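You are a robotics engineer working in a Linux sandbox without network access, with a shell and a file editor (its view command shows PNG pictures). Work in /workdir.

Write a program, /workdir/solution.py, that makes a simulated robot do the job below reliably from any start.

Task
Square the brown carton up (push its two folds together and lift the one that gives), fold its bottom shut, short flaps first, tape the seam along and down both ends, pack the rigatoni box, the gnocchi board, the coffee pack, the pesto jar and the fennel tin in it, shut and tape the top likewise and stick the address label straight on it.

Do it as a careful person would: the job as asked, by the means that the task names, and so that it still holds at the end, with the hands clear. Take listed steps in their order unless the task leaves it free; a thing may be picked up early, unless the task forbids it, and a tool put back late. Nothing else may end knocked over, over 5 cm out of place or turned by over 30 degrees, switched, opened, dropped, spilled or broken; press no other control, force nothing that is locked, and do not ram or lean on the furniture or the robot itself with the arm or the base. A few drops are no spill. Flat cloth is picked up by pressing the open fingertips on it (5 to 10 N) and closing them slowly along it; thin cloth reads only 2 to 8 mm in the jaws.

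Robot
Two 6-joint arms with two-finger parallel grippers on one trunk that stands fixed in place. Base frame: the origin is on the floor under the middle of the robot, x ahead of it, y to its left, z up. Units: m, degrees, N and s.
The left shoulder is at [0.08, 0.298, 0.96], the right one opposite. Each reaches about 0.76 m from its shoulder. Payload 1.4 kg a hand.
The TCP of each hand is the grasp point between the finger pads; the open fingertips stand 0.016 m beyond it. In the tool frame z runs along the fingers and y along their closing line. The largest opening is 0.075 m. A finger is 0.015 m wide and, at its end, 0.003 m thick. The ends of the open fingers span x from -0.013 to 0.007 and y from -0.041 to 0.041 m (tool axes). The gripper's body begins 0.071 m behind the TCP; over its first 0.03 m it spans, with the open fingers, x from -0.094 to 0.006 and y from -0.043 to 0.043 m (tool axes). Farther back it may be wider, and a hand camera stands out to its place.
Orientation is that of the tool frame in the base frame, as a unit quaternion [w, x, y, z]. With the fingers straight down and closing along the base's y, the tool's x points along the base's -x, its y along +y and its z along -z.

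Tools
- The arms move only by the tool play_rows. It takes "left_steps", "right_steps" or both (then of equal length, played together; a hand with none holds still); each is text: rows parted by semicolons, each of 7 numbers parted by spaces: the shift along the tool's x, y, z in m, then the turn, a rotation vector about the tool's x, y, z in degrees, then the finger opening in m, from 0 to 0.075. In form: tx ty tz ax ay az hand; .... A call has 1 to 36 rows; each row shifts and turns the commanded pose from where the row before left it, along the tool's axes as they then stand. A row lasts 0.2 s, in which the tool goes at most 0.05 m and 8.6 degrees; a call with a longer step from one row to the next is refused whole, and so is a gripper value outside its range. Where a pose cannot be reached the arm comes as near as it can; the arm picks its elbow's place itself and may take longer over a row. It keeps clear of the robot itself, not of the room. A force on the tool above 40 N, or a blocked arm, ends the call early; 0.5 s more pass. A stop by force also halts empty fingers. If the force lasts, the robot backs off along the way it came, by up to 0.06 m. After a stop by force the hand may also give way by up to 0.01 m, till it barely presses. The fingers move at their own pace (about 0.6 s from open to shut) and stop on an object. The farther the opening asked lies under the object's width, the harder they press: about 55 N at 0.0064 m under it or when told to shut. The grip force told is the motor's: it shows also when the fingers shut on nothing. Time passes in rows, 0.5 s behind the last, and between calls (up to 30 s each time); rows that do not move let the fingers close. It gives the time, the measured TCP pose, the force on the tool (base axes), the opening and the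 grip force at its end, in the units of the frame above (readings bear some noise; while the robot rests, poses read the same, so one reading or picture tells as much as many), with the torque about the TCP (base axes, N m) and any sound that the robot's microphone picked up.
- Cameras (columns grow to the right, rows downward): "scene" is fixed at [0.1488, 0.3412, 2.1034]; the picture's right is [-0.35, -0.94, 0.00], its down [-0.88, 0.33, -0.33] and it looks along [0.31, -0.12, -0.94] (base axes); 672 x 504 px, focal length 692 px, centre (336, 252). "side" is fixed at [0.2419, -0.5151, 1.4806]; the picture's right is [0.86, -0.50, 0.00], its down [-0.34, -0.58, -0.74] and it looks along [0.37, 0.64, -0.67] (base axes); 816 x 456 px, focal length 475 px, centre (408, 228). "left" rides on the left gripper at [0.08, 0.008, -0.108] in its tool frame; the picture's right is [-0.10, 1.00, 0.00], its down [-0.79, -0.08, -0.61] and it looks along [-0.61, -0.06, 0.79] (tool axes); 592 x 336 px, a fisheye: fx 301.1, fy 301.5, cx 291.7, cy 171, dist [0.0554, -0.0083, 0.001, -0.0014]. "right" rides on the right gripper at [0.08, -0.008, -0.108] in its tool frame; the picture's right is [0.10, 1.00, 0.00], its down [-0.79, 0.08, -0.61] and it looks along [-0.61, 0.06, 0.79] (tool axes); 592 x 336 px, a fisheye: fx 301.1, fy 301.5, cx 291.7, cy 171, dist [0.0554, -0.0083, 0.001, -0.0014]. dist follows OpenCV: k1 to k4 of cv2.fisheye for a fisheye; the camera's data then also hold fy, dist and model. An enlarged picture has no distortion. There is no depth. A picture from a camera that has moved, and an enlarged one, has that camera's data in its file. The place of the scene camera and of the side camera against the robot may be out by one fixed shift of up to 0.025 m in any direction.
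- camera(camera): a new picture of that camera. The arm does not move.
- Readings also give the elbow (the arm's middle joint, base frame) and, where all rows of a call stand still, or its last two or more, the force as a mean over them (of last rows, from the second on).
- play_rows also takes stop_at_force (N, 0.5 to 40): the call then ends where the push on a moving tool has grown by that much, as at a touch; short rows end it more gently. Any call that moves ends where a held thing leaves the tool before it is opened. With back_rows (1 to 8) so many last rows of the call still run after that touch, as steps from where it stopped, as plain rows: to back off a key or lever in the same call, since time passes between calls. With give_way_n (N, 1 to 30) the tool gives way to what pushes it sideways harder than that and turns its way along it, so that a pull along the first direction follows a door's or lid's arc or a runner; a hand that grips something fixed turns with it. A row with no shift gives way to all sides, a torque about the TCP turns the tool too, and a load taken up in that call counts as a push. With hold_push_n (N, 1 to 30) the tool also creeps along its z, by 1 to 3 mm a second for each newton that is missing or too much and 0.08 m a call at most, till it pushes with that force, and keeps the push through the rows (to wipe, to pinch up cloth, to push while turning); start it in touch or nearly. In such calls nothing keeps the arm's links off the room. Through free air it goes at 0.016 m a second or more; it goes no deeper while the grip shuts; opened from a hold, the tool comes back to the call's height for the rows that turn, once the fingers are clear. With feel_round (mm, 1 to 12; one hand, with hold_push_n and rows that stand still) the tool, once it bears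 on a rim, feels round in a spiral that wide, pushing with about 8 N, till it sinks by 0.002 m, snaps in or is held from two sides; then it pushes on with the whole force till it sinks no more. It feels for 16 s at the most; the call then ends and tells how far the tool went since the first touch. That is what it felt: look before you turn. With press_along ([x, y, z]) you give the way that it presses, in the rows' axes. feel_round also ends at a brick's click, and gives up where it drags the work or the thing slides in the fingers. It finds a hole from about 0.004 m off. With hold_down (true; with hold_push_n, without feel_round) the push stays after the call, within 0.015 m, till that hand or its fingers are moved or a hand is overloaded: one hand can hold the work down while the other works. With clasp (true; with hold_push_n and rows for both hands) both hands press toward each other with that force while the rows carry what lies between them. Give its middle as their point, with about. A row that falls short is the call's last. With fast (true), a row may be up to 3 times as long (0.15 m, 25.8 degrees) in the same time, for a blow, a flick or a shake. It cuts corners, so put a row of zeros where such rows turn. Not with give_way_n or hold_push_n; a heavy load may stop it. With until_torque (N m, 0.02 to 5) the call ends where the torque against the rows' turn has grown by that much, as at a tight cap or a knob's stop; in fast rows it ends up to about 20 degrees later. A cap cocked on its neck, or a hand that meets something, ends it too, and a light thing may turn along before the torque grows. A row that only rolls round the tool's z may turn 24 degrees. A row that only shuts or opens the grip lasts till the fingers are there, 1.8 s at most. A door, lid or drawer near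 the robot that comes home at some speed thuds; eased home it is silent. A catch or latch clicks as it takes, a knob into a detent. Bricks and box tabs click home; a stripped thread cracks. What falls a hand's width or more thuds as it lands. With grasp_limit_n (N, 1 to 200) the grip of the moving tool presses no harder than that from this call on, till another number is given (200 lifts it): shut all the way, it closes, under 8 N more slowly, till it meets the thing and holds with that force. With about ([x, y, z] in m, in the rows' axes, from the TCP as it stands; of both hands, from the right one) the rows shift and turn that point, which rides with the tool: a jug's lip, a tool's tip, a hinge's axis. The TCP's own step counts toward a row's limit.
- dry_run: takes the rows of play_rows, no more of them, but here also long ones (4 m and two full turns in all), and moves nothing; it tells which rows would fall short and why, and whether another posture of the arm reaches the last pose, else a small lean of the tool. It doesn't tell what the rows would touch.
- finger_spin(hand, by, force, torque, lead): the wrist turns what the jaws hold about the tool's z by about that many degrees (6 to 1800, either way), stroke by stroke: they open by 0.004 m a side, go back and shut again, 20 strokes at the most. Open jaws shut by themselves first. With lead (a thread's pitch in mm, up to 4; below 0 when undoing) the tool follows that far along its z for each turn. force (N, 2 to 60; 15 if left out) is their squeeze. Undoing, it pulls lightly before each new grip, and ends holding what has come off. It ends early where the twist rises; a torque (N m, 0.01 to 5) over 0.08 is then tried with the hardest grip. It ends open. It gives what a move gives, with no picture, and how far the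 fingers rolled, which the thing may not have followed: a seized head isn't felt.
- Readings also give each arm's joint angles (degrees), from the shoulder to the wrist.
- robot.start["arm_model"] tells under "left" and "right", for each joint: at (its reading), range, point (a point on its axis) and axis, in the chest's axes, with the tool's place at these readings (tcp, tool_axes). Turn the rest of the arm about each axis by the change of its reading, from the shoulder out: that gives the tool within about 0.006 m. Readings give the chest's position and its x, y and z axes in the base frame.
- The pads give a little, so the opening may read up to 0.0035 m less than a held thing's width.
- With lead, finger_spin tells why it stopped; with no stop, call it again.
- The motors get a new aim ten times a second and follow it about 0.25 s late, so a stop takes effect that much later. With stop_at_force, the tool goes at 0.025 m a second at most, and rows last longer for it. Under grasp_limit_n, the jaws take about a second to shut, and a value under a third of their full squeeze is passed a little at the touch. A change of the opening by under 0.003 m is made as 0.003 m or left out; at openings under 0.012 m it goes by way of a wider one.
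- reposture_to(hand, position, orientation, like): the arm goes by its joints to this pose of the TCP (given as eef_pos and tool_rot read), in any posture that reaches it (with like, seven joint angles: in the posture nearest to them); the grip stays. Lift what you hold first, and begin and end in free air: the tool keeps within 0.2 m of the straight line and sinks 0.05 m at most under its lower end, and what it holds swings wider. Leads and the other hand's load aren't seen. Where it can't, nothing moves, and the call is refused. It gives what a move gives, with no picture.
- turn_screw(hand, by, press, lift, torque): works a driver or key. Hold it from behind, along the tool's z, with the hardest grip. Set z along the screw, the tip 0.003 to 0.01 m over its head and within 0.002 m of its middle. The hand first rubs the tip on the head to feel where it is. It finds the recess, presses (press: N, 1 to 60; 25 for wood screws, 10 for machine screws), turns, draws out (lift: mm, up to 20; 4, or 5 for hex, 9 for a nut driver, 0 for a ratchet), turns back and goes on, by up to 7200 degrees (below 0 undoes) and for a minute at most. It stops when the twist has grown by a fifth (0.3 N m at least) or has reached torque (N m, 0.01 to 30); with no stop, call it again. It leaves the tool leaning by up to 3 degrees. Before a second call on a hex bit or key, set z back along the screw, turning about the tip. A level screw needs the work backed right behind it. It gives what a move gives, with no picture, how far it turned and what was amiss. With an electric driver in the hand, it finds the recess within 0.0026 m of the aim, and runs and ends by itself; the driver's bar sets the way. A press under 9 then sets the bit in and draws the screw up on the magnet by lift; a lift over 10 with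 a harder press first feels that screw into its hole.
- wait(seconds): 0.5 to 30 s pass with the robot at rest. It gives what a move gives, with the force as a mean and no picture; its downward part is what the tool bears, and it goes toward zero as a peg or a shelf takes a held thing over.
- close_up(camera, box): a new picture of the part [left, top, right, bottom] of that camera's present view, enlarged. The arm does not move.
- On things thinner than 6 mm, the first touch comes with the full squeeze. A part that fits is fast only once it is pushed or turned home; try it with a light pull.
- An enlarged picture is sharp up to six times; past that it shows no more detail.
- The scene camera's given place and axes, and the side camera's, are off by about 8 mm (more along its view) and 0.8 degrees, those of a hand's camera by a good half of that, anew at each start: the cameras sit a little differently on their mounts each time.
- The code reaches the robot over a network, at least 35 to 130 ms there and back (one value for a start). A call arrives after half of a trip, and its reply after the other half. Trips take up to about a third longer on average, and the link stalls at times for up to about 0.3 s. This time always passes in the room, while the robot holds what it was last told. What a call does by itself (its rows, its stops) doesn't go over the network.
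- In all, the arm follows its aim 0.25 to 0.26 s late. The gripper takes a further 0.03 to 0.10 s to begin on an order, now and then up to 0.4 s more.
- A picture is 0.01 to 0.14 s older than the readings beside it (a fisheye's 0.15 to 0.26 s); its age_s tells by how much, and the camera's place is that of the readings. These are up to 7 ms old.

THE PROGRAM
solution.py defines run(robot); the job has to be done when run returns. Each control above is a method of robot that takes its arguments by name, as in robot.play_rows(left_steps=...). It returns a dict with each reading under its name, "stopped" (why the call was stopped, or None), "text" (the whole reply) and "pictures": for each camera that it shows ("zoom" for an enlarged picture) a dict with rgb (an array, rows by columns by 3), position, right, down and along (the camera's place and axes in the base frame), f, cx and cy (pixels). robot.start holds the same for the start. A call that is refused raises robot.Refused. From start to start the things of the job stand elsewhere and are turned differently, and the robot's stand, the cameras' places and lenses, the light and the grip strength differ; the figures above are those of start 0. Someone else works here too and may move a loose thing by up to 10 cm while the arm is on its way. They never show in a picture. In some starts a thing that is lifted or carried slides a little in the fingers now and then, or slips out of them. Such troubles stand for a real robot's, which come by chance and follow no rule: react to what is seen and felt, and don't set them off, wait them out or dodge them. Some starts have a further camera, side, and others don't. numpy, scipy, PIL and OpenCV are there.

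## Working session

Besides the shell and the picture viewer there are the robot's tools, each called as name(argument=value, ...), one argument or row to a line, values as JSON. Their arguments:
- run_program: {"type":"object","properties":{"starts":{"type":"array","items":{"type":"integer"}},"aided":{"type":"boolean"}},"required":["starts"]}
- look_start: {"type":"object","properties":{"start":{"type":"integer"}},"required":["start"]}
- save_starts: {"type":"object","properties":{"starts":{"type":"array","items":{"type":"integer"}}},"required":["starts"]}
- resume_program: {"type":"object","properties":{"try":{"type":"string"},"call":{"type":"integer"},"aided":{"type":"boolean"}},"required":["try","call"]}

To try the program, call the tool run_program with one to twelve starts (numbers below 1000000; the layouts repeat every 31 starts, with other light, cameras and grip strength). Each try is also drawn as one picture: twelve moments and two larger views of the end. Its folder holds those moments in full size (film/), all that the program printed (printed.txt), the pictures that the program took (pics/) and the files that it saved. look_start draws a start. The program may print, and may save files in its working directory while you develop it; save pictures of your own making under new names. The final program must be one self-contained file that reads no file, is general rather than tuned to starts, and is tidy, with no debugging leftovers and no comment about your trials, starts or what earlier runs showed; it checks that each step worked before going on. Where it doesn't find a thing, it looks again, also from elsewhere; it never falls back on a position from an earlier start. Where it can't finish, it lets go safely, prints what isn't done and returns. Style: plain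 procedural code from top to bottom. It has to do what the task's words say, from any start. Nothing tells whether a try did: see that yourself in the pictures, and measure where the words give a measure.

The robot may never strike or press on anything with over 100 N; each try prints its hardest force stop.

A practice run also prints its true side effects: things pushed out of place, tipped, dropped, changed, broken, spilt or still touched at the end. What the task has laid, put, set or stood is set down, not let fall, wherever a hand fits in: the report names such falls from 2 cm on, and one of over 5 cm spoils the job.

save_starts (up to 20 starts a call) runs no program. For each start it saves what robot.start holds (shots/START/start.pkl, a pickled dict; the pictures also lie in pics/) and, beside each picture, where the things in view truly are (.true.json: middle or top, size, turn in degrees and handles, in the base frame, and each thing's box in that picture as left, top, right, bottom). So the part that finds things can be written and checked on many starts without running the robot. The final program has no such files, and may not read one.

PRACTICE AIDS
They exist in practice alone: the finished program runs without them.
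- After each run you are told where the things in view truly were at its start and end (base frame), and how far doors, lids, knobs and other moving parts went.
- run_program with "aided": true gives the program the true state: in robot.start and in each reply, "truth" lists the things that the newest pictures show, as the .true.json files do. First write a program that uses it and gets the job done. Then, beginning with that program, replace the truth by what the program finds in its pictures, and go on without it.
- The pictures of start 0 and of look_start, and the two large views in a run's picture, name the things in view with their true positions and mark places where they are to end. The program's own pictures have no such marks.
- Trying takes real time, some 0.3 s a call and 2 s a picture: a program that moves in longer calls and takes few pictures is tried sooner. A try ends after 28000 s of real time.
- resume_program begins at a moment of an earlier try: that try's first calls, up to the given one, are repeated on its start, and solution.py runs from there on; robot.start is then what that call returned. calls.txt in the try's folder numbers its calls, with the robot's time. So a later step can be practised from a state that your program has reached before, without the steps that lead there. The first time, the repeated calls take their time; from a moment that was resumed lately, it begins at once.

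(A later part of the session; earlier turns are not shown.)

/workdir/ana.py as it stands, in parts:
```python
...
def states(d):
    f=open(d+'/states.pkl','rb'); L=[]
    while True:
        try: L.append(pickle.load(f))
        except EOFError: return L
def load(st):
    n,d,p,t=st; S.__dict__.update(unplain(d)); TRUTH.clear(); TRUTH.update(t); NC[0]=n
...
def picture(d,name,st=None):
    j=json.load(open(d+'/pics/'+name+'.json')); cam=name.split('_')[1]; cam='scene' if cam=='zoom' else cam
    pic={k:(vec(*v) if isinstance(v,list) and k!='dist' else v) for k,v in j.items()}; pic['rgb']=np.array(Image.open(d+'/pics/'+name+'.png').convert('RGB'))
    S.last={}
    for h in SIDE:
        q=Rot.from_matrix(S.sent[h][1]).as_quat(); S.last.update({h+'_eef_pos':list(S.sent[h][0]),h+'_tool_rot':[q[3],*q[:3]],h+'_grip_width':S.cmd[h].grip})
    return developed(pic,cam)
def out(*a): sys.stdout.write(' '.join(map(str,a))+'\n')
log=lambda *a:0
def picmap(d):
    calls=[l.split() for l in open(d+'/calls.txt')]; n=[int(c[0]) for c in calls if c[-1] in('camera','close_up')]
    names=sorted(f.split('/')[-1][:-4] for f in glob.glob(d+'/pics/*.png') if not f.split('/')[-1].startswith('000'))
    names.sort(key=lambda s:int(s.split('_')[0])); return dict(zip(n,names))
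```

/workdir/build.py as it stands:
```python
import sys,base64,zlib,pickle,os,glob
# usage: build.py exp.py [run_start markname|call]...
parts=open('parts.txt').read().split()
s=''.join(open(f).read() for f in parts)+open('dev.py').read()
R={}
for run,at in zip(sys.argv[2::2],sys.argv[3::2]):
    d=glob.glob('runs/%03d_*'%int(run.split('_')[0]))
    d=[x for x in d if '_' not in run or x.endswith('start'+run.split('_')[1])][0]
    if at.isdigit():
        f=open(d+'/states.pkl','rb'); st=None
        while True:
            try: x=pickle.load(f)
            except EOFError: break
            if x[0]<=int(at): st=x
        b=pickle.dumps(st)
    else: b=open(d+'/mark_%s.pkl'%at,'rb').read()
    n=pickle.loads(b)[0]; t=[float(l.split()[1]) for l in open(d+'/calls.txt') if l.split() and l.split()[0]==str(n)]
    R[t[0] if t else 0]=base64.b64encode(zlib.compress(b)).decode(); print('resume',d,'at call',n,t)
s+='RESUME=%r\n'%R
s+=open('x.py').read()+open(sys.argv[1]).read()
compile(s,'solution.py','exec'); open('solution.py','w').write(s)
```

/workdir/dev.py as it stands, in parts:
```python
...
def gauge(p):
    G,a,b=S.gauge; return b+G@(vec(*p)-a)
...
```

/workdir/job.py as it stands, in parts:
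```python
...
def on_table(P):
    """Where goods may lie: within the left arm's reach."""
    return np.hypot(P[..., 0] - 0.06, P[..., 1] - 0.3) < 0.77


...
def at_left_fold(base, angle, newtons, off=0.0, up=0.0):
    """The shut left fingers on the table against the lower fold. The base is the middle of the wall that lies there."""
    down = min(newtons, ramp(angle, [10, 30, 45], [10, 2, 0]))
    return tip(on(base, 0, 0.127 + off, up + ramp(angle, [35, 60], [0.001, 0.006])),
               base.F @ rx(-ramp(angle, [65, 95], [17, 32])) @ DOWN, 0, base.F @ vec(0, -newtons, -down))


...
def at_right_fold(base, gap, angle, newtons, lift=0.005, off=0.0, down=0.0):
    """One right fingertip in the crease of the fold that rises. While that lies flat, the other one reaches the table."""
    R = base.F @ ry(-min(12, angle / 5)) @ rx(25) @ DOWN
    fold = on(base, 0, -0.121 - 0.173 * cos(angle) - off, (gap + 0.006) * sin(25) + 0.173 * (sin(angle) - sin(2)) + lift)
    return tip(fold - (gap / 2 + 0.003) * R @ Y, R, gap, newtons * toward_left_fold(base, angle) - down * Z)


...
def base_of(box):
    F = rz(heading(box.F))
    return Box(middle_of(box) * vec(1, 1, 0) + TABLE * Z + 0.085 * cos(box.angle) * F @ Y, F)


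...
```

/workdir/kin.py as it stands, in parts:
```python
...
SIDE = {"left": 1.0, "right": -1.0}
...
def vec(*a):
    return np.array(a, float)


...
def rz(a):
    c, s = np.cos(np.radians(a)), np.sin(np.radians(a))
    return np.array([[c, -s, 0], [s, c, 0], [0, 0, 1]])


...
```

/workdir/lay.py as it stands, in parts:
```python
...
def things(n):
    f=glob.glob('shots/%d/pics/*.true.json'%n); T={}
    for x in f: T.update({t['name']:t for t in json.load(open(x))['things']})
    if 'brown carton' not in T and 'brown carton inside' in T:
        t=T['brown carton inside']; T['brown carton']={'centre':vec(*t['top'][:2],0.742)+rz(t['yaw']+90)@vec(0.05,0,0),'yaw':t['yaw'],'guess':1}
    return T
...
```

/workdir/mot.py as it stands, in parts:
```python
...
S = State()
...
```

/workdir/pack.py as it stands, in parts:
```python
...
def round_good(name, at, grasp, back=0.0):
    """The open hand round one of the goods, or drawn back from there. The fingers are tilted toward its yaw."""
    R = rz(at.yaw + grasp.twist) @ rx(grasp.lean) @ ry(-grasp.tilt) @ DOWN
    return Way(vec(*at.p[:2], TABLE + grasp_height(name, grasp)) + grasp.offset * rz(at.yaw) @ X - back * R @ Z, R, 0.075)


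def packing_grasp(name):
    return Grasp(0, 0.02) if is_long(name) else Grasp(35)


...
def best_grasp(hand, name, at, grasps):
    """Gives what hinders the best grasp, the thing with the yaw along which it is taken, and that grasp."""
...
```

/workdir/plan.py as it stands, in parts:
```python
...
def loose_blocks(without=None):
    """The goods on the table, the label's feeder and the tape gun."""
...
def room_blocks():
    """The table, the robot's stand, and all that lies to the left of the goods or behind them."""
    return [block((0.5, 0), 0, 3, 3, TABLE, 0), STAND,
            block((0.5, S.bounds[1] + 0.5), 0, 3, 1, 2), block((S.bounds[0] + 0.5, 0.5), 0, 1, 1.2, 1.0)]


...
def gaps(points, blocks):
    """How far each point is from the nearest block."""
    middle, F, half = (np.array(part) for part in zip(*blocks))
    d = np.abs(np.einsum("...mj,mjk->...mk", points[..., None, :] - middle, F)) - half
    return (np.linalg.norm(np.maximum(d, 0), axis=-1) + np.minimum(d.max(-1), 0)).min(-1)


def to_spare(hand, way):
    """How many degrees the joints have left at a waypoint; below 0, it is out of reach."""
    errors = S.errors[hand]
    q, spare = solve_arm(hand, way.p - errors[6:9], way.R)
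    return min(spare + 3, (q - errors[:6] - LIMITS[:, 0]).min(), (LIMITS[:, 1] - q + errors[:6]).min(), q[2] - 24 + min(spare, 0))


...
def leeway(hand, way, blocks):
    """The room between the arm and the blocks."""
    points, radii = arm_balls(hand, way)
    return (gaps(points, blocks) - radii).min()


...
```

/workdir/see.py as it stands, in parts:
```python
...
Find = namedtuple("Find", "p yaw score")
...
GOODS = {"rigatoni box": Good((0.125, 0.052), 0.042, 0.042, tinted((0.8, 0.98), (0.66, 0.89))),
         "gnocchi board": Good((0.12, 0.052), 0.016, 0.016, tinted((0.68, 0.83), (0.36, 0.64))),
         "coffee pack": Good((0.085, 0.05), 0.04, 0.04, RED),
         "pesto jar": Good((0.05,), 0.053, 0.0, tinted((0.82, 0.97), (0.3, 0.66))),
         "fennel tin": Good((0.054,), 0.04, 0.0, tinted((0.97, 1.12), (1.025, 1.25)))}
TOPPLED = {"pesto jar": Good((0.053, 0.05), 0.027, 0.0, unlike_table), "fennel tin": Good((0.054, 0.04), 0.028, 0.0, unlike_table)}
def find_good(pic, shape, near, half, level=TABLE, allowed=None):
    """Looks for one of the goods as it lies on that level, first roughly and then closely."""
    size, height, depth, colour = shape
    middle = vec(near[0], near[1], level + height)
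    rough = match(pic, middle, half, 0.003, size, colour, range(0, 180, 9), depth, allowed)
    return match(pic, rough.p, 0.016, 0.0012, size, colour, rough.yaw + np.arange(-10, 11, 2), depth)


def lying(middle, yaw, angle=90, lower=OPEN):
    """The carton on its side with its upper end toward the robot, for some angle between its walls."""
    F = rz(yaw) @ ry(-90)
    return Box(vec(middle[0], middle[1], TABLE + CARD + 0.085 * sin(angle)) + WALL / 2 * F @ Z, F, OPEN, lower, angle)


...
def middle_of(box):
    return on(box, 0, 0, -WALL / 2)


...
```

View /workdir/v/m.png

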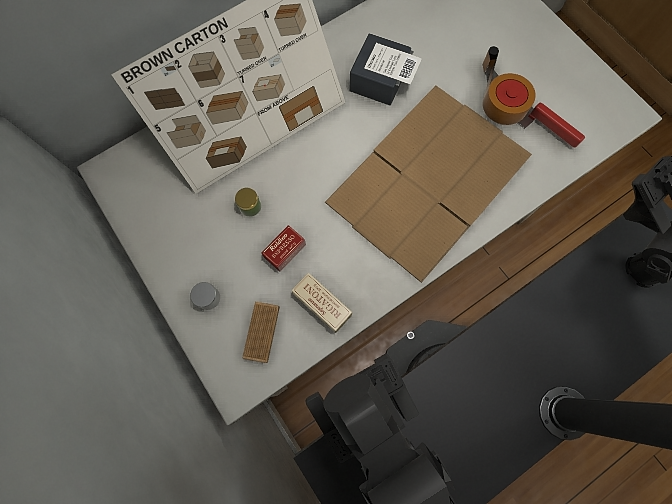

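```bash
cd /workdir; cat dry.py; cat dry2.py; head -c 600 lay.py
```

```text
# kinematic dry run: dry.py exp.py [layouts]
import sys,os,pickle,json,glob,subprocess
import numpy as np
subprocess.run(['python3','build.py',sys.argv[1]]); src=open('solution.py').read()
def things(n):
    T={}
    for x in glob.glob('/workdir/shots/%d/pics/*.true.json'%n): T.update({t['name']:t for t in json.load(open(x))['things']})
    return T
exec(open('lay.py').read().split('def corners')[0].split('\n',1)[1].replace("'shots/","'/workdir/shots/"))
D="/tmp/dry%d"%os.getpid(); os.makedirs(D); os.chdir(D)
def vec(*a): return np.array(a,float)
for n in ([int(a) for a in sys.argv[2:]] or range(31)):
    G={}; exec(src,G); rz=G['rz']; Rot=G['Rot']; S=G['S']; T=things(n)
    for f in glob.glob('*'): os.remove(f)
    class Fake:
        Refused=KeyError
        def __init__(s):
            s.start=pickle.load(open('/workdir/shots/%d/start.pkl'%n,'rb')); s.r={k:v for k,v in s.start.items() if k not in('pictures','truth')}; s.r.update(text='',stopped=None)
        def play_rows(s,**a):
            for h in G['SIDE']:
                if h+'_steps' in a:
                    p,R=S.sent[h]; q=Rot.from_matrix(R).as_quat(); rows=a[h+'_steps'].split(';')
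                    s.r[h+'_eef_pos']=list(p); s.r[h+'_tool_rot']=[q[3],*q[:3]]; s.r[h+'_grip_width']=float(rows[-1].split()[-1]) or 0.022
            s.r['time_s']=round(s.r['time_s']+0.2*len(rows)+0.6,1); return dict(s.r)
        def wait(s,seconds): s.r['time_s']+=seconds; return dict(s.r)
    c=T['brown carton']; yaw=c['yaw']+90
    flat=G['lying'](vec(*c['centre'])-0.085*rz(yaw)@G['Y'],yaw,2)
    lab=T['address label']; edge={0:.32,3:.315,5:.165,7:.21,9:.22,10:.27,14:.365,19:.18,24:.16,28:.215}.get(n,max(0.16,min(c['centre'][0]-0.17,lab['centre'][0]-0.42)))
    def study():
        G['play']({h:G['joint_path'](h,G['REST']) for h in G['SIDE']}); S.gauge=(np.eye(3),0,0)
        k=[len(G['study_postures'](h,flat)) for h in G['SIDE']] if os.environ.get('POST') else [10]
        if min(k)<10: G['log']('postures',k)
        return flat
    def survey(b):
        S.roller=-G['GUN_GRASP'].T@G['HANDLE']; S.edge=edge; S.goods={g:G['Find'](vec(*T[g]['centre'][:2],0.74+T[g]['size'][2]),T[g]['yaw'],2) for g in G['GOODS']}
        S.label=G['Find'](vec(*lab['centre']),lab['yaw']+90,2); S.gun=G['Find'](vec(edge+0.25,min(-0.36,max(-0.51,c['centre'][1]-0.41)),0.792),10,2)
        S.bounds=vec(max(0.68,S.edge+0.46),0.44); G['widen_bounds']()
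    def locate(*guesses):
        box=guesses[0]; G['watch'](box); G['log']('at','%.0f,%.0f/%.0f'%(*G['middle_of'](box)[:2]*100,G['heading'](box.F))) if np.abs(box.c-getattr(S,'was',0)).max()>0.001 else 0; S.was=box.c; S.around=[G['carton_block'](box)]; return G['Fit'](1,box,G['shape_of'](box))
    def find_gun(close): G['look_at']('right',S.gun.p+vec(-0.07,-0.012,0),0.29,(-80,100),S.around); return S.gun
    G.update(study_carton=study,survey=survey,locate=locate,find_gun=find_gun,snap=lambda *a,**k:None,peek=lambda *a,**k:None,mark=lambda *a:None,feel=lambda *a,**k:0.012,effort=lambda h:S.cmd[h].push,snapshot=lambda:0)
    if os.path.exists('/workdir/dry2.py'): exec(open('/workdir/dry2.py').read())
    G['run'](Fake())
    L=open('log.txt').read().split('\n'); W={}
    for l in L:
        if l.startswith('EASED'):
            w=l.split(); k=w[1][0]+':'+w[3][:8]; v=(int(w[-2][:-3]),int(w[-1][:-2])); W[k]=tuple(np.maximum(W.get(k,(0,0)),v))
    if len(sys.argv)==3: print('\n'.join(L))
    else: print(n,' '.join(l[3:].replace('  ',' ') for l in L if l.startswith('at ')),'|',' '.join('%s %d/%d'%(k,*v) for k,v in W.items() if k[2:]!='watch' and v[0]+v[1]>11),' '.join(l[5:] for l in L if l.startswith('plan') and int(l.split()[-1])>0),*[l for l in L if not l.startswith(('l ','r ','handle','sunk','left','plan','END','EASED','at ','survey','gun','END','drop','edge','far wall','  short','  long',' c','cut','again','hover','w ','in ','label','stuck','spot'))])
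def find_goods(box,errands): G['go_to_rest'](); return [n for n in G['GOODS'] if n not in S.packed]
def find_label(pic,p,half,level):
    if level>0.83: return G['Find'](p,G['heading'](S.box.F)+90,2)
    return G['Find'](vec(*lab['centre']),G['wrap'](2*lab['yaw']+180)/2,2 if half!=0.01 else 0)
def find_gun(close):
    if close: G['look_at']('right',S.gun.p+vec(-0.07,-0.032,0),0.32,(-80,100),S.around)
    return S.gun
_sv=G['survey']
def survey2(b): _sv(b); S.gun_home=S.gun
G.update(find_goods=find_goods,fit_carton=lambda p,b:G['Fit'](1,b,0),find_good=lambda pic,n,p,*a,**k:G['Find'](p,0,2),packed=lambda p:0,versus=lambda *a:'',shot=lambda *a,**k:0,
  find_label=find_label,find_handle=lambda pic,p:G['Find'](p-rz(10)@vec(.128,.024,0),10,2),find_gun=find_gun,survey=survey2,is_taped=lambda b:1,
  roller_along=lambda b:((G['contact']('right')-b.c)@b.F)[1]+(0.02 if sys._getframe(1).f_locals.get('up',-1)>0.002 and sys._getframe(1).f_code.co_name=='lay_tape' else 0),
  width=lambda h:{'take_good':0.05,'take_label':0}.get(sys._getframe(1).f_code.co_name,0.022))
_c=G['call']
def call(*a,**k): r=_c(*a,**k); S.snapped=True; return r
G['call']=call
G['pose']=lambda h:S.cmd[h][:2] if hasattr(S,'cmd') else G['read_pose'](h)
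from util import *
def things(n):
    f=glob.glob('shots/%d/pics/*.true.json'%n); T={}
    for x in f: T.update({t['name']:t for t in json.load(open(x))['things']})
    if 'brown carton' not in T and 'brown carton inside' in T:
        t=T['brown carton inside']; T['brown carton']={'centre':vec(*t['top'][:2],0.742)+rz(t['yaw']+90)@vec(0.05,0,0),'yaw':t['yaw'],'guess':1}
    return T
def corners(c,yaw,a0,a1,b0,b1):
    R=rz(yaw)[:2,:2]; return np.array([np.array(c[:2])+R@v for v in [(a0,b0),(a1,b0),(a1,b1),(a0,b1)]])

def draw(n,sc=300):
    T=things(n); W,H=int(1.3*sc),int(0.85*sc); im=np.full
```

```bash
cd /workdir; export OMP_NUM_THREADS=1 OPENBLAS_NUM_THREADS=1; cat > t.py <<'E'
exec(open('ana.py').read())
exec(open('lay.py').read().split('def corners')[0].split('\n',1)[1])
load(states('runs/061_start2')[0]); S.errors={h:np.zeros(15) for h in SIDE}
for n in range(31):
    T=things(n); c=T['brown carton']; yaw=c['yaw']+90; flat=lying(vec(*c['centre'])-0.085*rz(yaw)@Y,yaw,2); base=base_of(flat)
    S.goods={g:Find(vec(*T[g]['centre'][:2],0.74+T[g]['size'][2]),T[g]['yaw'],2) for g in GOODS if g in T}
    lab=T['address label']; S.label=Find(vec(*lab['centre']),lab['yaw']+90,2); g=T.get('red tape gun')
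    S.gun=g and Find(vec(*g['centre'][:2],0.792)+rz(g['yaw'])@vec(0.031,0.014,0),g['yaw'],2)
    L=at_left_fold(base,2,0,0.004); R=at_right_fold(base,0.0145,2,0,0,0.008)
    out(n,'%.2f %.2f %.0f'%(*middle_of(flat)[:2],yaw),'gun' if g else '---','L %.0f %.0f R %.0f %.0f'%(1000*leeway('left',L,loose_blocks()),to_spare('left',L),1000*leeway('right',R,loose_blocks()),to_spare('right',R)))
E
python3 t.py | paste - - 
```

```text
0 0.51 -0.03 0 --- L -3 35 R 89 32	1 0.51 -0.21 2 --- L 12 8 R 80 -34
2 0.48 -0.13 13 --- L 45 59 R 122 -24	3 0.48 -0.10 -10 --- L 5 13 R 208 46
4 0.38 -0.02 -4 --- L 58 55 R 215 57	5 0.42 -0.12 9 --- L 15 63 R 134 26
6 0.44 -0.19 -24 --- L 45 -58 R 249 56	7 0.40 -0.21 -11 --- L 63 35 R 165 42
8 0.41 -0.18 0 --- L 16 54 R 89 33	9 0.41 -0.13 0 gun L 78 55 R -10 40
10 0.49 -0.03 0 --- L -4 39 R 158 36	11 0.46 -0.03 0 --- L 50 46 R 89 43
12 0.43 -0.18 6 --- L 63 57 R 188 21	13 0.49 -0.11 11 --- L 29 54 R 128 -23
14 0.48 -0.04 6 --- L 38 50 R 133 26	15 0.45 -0.16 -9 --- L 18 24 R 152 41
16 0.19 -0.28 -43 --- L 3 -1 R 90 37	17 0.46 -0.18 0 --- L 30 43 R 89 24
18 0.36 -0.13 0 --- L -3 63 R 89 46	19 0.39 -0.19 2 --- L 51 59 R 61 33
20 0.40 -0.15 3 --- L 12 60 R 190 35	21 0.44 -0.13 3 --- L 30 53 R 119 31
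22 0.44 -0.02 20 gun L 50 52 R 39 7	23 0.42 -0.12 17 --- L 31 58 R 43 15
24 0.33 -0.11 -5 --- L 6 62 R 136 51	25 0.49 -0.09 14 --- L 93 58 R 116 -34
26 0.38 -0.21 16 --- L 29 60 R 107 14	27 0.45 -0.05 6 --- L 3 55 R 91 32
28 0.42 -0.04 28 --- L 25 38 R 41 -24	29 0.40 -0.17 -1 --- L 48 54 R 155 37
30 0.46 -0.05 -36 gun L 55 -96 R 47 31	
```

```bash
cd /workdir; export OMP_NUM_THREADS=1 OPENBLAS_NUM_THREADS=1; sed -n 369,385p see.py; cat > t.py <<'E'
exec(open('ana.py').read())
import time
for d,ns in (('runs/061_start1',(351,364,390,402,415,428,440)),('runs/061_start11',(525,540,552,592,606,620))):
  L=states(d)
  for n in ns:
    st=[s for s in L if s[0]<=n][-1]; load(st); box=S.box
    o=[]
    for name,at in S.goods.items():
        h,a,g=best_grasp("right",name,at,[(0,packing_grasp(name))])
        if at.p[1]<0.2: 
            w=round_good(name,a,g); bl=[*S.around, *room_blocks()[2:], *loose_blocks(name)]
            o.append('%s %.0f,%.0f/%.0f h%.0f sp%.0f lw%.0f'%(name[:3],*at.p[:2]*100,a.yaw,h,min(to_spare('right',round_good(name,a,g,b)) for b in(0,0.07)),1000*leeway('right',w,bl)))
    out(n,'edge %.2f box %.2f %.2f'%(S.edge,*S.around[0][0][:2]),' | '.join(o))
E
python3 t.py
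```

```text
    pixels = [0.001 * pic["f"] / np.linalg.norm(middle_of(box) - pic["position"]) for pic in pics]
    loose = np.r_[8.0 * (box.lower != SHUT), [3.0 + 17 * (0 < a < 90) for a in box.upper], [2.0 * (box.lower == OPEN)] * 4]
    x, spread = np.zeros(12), np.r_[0.02, 0.02, 8.0, loose] / 5 + 1e-6
    for millimetres in (45, 35, 25, 16, 10, 7, 5):
        edges = [card_edges(pic, slabs(moved(box, x), x[3:]), max(3.0, millimetres * scale)) for pic, scale in zip(pics, pixels)]
        x = adjust(misfit, x, spread, max(1.5, millimetres / 5), 2)
    return Fit((np.abs(misfit(x)) < 3).sum() / (1 + sum(found[4] for found in edges)), moved(box, x), shape_of(box) + x[3:])


def near_table_edge(pic):
    """How far ahead the pale table top begins."""
    rgb, seen, P = top_view(pic, vec(0.35, -0.05, TABLE), (0.3, 0.5), 0.005)
    plain = (tinted((0.92, 1.08), (0.88, 1.12))(rgb) > 0.5) & (rgb[..., 2] > 0.6 * np.percentile(rgb[seen][:, 2], 85))
    share = (plain & seen).sum(1) / (seen.sum(1) + 1)
    return P[np.cumsum(share - 0.2).argmin(), 0, 0]


351 edge 0.34 box 0.43 -0.16 rig 52,9/216 h159 sp-67 lw-7 | cof 43,12/141 h92 sp-48 lw50 | pes 63,15/38 h191 sp-101 lw-4
364 edge 0.34 box 0.43 -0.16 rig 52,9/216 h152 sp-67 lw-6 | cof 40,9/160 h0 sp16 lw68 | pes 63,15/38 h191 sp-101 lw-4
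390 edge 0.34 box 0.43 -0.16 rig 52,9/216 h143 sp-67 lw8 | pes 63,15/38 h191 sp-101 lw-4
402 edge 0.34 box 0.43 -0.16 rig 52,9/216 h144 sp-67 lw8 | gno 48,16/140 h222 sp-112 lw36 | pes 63,15/38 h191 sp-101 lw-4
415 edge 0.34 box 0.43 -0.16 rig 52,9/216 h143 sp-67 lw8 | gno 47,17/139 h218 sp-110 lw42 | pes 63,15/38 h192 sp-102 lw-4
428 edge 0.34 box 0.43 -0.16 rig 52,9/214 h140 sp-65 lw8 | gno 48,16/140 h215 sp-109 lw37 | pes 63,15/38 h191 sp-101 lw-4
440 edge 0.34 box 0.43 -0.16 rig 52,9/216 h138 sp-67 lw9 | gno 47,17/137 h220 sp-111 lw41 | pes 63,15/38 h191 sp-101 lw-4
525 edge 0.28 box 0.42 -0.13 rig 42,9/173 h14 sp-4 lw27
540 edge 0.28 box 0.42 -0.13 rig 42,8/180 h49 sp-12 lw-7 | cof 42,16/221 h130 sp-51 lw-10
552 edge 0.28 box 0.42 -0.13 rig 42,6/184 h78 sp-18 lw-6 | cof 39,16/200 h57 sp-26 lw12
592 edge 0.28 box 0.42 -0.13 rig 44,4/16 h163 sp-60 lw-12
606 edge 0.28 box 0.42 -0.13 rig 45,4/16 h169 sp-61 lw-14 | gno 34,13/290 h8 sp-1 lw12
620 edge 0.28 box 0.42 -0.13 rig 46,4/185 h140 sp-24 lw-31 | gno 37,12/162 h9 sp15 lw3 | pes 34,14/70 h21 sp68 lw-9
```

```bash
cd /workdir; export OMP_NUM_THREADS=1 OPENBLAS_NUM_THREADS=1; cat > vgood.py <<'E'
exec(open('ana.py').read())
import re
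R=[]
for s in sys.argv[1:]:
    d='runs/061_start'+s; L=states(d); pm=picmap(d); lg=open(d+'/log.txt').read()
    a=int(re.search(r'<s5 (\d+)',lg).group(1)); m=re.search(r'<s6 (\d+)',lg); b=int(m.group(1)) if m else a+250; done={}
    for k in pm:
        if not(a<k<b and 'scene' in pm[k]): continue
        nx=[x for x in L if x[0]>k]; pv=[x for x in L if x[0]<=k]
        if not nx: continue
        load(nx[0]); T=dict(TRUTH); load(pv[-1]); pic=picture(d,pm[k])
        P={n:gauge(T[n]['centre']) for n in GOODS if n in T and T[n]['call']>=k and n not in S.packed}
        for n,p in P.items():
            if np.linalg.norm(p-done.get(n,0))<0.01: continue
            done[n]=p; up=GOODS[n]; pl=up._replace(colour=unlike_table)
            S.goods={m:Find(vec(*P[m][:2],0.78),T[m]['yaw'],2) for m in P}; S.shapes=dict(GOODS)
            far=lambda Q:on_table(Q)&(gaps(Q,S.around+loose_blocks())>0.02)&(Q[...,0]>S.edge+0.015)
            sc=[find_good(pic,x,p,0.01).score for x in(up,pl,TOPPLED.get(n,pl))]
            fl=[find_good(pic,x,p,0.12,allowed=far).score for x in(up,pl,TOPPLED.get(n,pl))]
            R.append((s,k,n[:3],T[n]['tilt'],*sc,*fl,*p[:2]))
for r in R:
    if r[4]<1.35 or max(r[7:10])>0.8 or r[3]>20: out(*r[:3],'t%.0f'%r[3],'true %.2f %.2f %.2f false %.2f %.2f %.2f at %.2f %.2f'%r[4:])
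A=np.array([r[4:10] for r in R]); out(len(R),A.min(0),A.max(0))
E
(python3 vgood.py 1 4 10 > /tmp/a.txt &  python3 vgood.py 11 15 17 > /tmp/b.txt; wait); cat /tmp/a.txt /tmp/b.txt
```

```text
1 349 cof t0 true 1.09 1.35 1.35 false 0.35 0.64 0.64 at 0.43 0.12
1 362 cof t0 true 0.85 1.13 1.13 false 0.38 0.61 0.61 at 0.40 0.08
1 394 gno t21 true 1.64 1.40 1.40 false 0.58 0.54 0.54 at 0.48 0.16
1 420 gno t21 true 1.64 1.42 1.42 false 0.58 0.71 0.71 at 0.48 0.16
1 446 gno t21 true 1.65 1.38 1.38 false 0.59 0.62 0.62 at 0.48 0.16
1 552 pes t0 true 0.89 1.52 1.17 false 0.26 0.71 0.68 at 0.45 0.06
4 337 cof t0 true 1.57 1.74 1.74 false 0.81 1.37 1.37 at 0.62 -0.05
4 337 fen t0 true 1.74 1.36 1.01 false 0.41 0.89 1.06 at 0.31 0.29
4 346 fen t0 true 1.45 1.27 1.02 false 0.33 0.87 0.81 at 0.26 0.32
4 359 fen t0 true 1.62 0.79 0.58 false 0.12 0.81 0.79 at 0.37 0.07
4 443 pes t0 true 1.70 1.57 1.21 false 0.48 0.92 0.69 at 0.38 0.06
4 485 cof t0 true 1.52 1.60 1.60 false 0.25 0.90 0.90 at 0.39 0.03
10 350 rig t0 true 0.90 1.02 1.02 false 0.29 0.46 0.46 at 0.38 0.06
10 391 pes t0 true 0.69 1.39 1.13 false 0.25 0.62 0.44 at 0.38 0.06
10 435 cof t0 true 0.78 1.03 1.03 false 0.29 0.38 0.38 at 0.39 0.06
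39 [0.694 0.724 0.582 0.121 0.108 0.326] [1.774 1.814 1.814 0.811 1.365 1.365]
11 345 gno t0 true 1.77 1.66 1.66 false 0.70 0.95 0.95 at 0.65 0.26
11 345 pes t0 true 1.79 1.63 1.22 false 0.14 0.85 0.46 at 0.36 0.31
11 358 pes t0 true 0.85 1.57 1.26 false 0.30 0.55 0.75 at 0.39 0.10
11 388 rig t0 true 1.37 1.16 1.16 false 0.56 0.88 0.88 at 0.41 0.10
11 406 rig t41 true 1.35 1.01 1.01 false 0.63 0.66 0.66 at 0.44 0.10
11 415 rig t29 true 1.54 0.96 0.96 false 0.57 0.59 0.59 at 0.45 0.12
11 415 pes t0 true 0.61 1.21 0.94 false 0.17 0.40 0.59 at 0.38 0.09
11 482 rig t31 true 1.41 0.96 0.96 false 0.69 0.67 0.67 at 0.43 0.08
11 482 pes t0 true 0.88 1.14 0.90 false 0.30 0.78 0.69 at 0.36 0.09
11 504 rig t33 true 1.51 0.99 0.99 false 0.56 0.58 0.58 at 0.42 0.10
11 530 rig t31 true 1.45 0.91 0.91 false 0.62 0.95 0.95 at 0.42 0.08
11 530 cof t0 true 0.85 1.04 1.04 false 0.36 0.73 0.73 at 0.42 0.16
11 547 rig t28 true 1.51 0.91 0.91 false 0.58 0.76 0.76 at 0.43 0.07
11 547 cof t0 true 1.03 1.22 1.22 false 0.43 0.82 0.82 at 0.39 0.16
11 560 rig t29 true 1.53 0.86 0.86 false 0.41 0.72 0.72 at 0.44 0.06
11 560 cof t0 true 1.35 1.55 1.55 false 0.32 0.55 0.55 at 0.35 0.13
11 560 pes t0 true 1.23 1.27 0.92 false 0.22 0.46 0.51 at 0.36 0.06
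15 315 gno t0 true 1.66 1.42 1.42 false 0.56 0.85 0.85 at 0.58 0.19
15 343 rig t0 true 1.50 1.26 1.26 false 0.61 0.81 0.81 at 0.37 0.06
15 371 fen t0 true 1.04 1.58 1.08 false 0.15 0.75 0.74 at 0.37 0.06
15 421 cof t0 true 0.69 0.85 0.85 false 0.32 0.68 0.68 at 0.37 0.06
17 323 cof t0 true 1.58 1.67 1.67 false 0.58 0.89 0.89 at 0.65 -0.04
17 323 fen t0 true 1.56 0.58 0.64 false 0.40 0.98 0.96 at 0.64 0.19
17 351 rig t0 true 1.27 1.04 1.04 false 0.61 0.67 0.67 at 0.38 0.06
17 416 fen t0 true 1.75 1.53 1.06 false 0.17 0.59 0.84 at 0.39 0.06
40 [0.605 0.581 0.379 0.084 0.149 0.248] [1.821 1.665 1.665 0.704 0.985 0.956]
```

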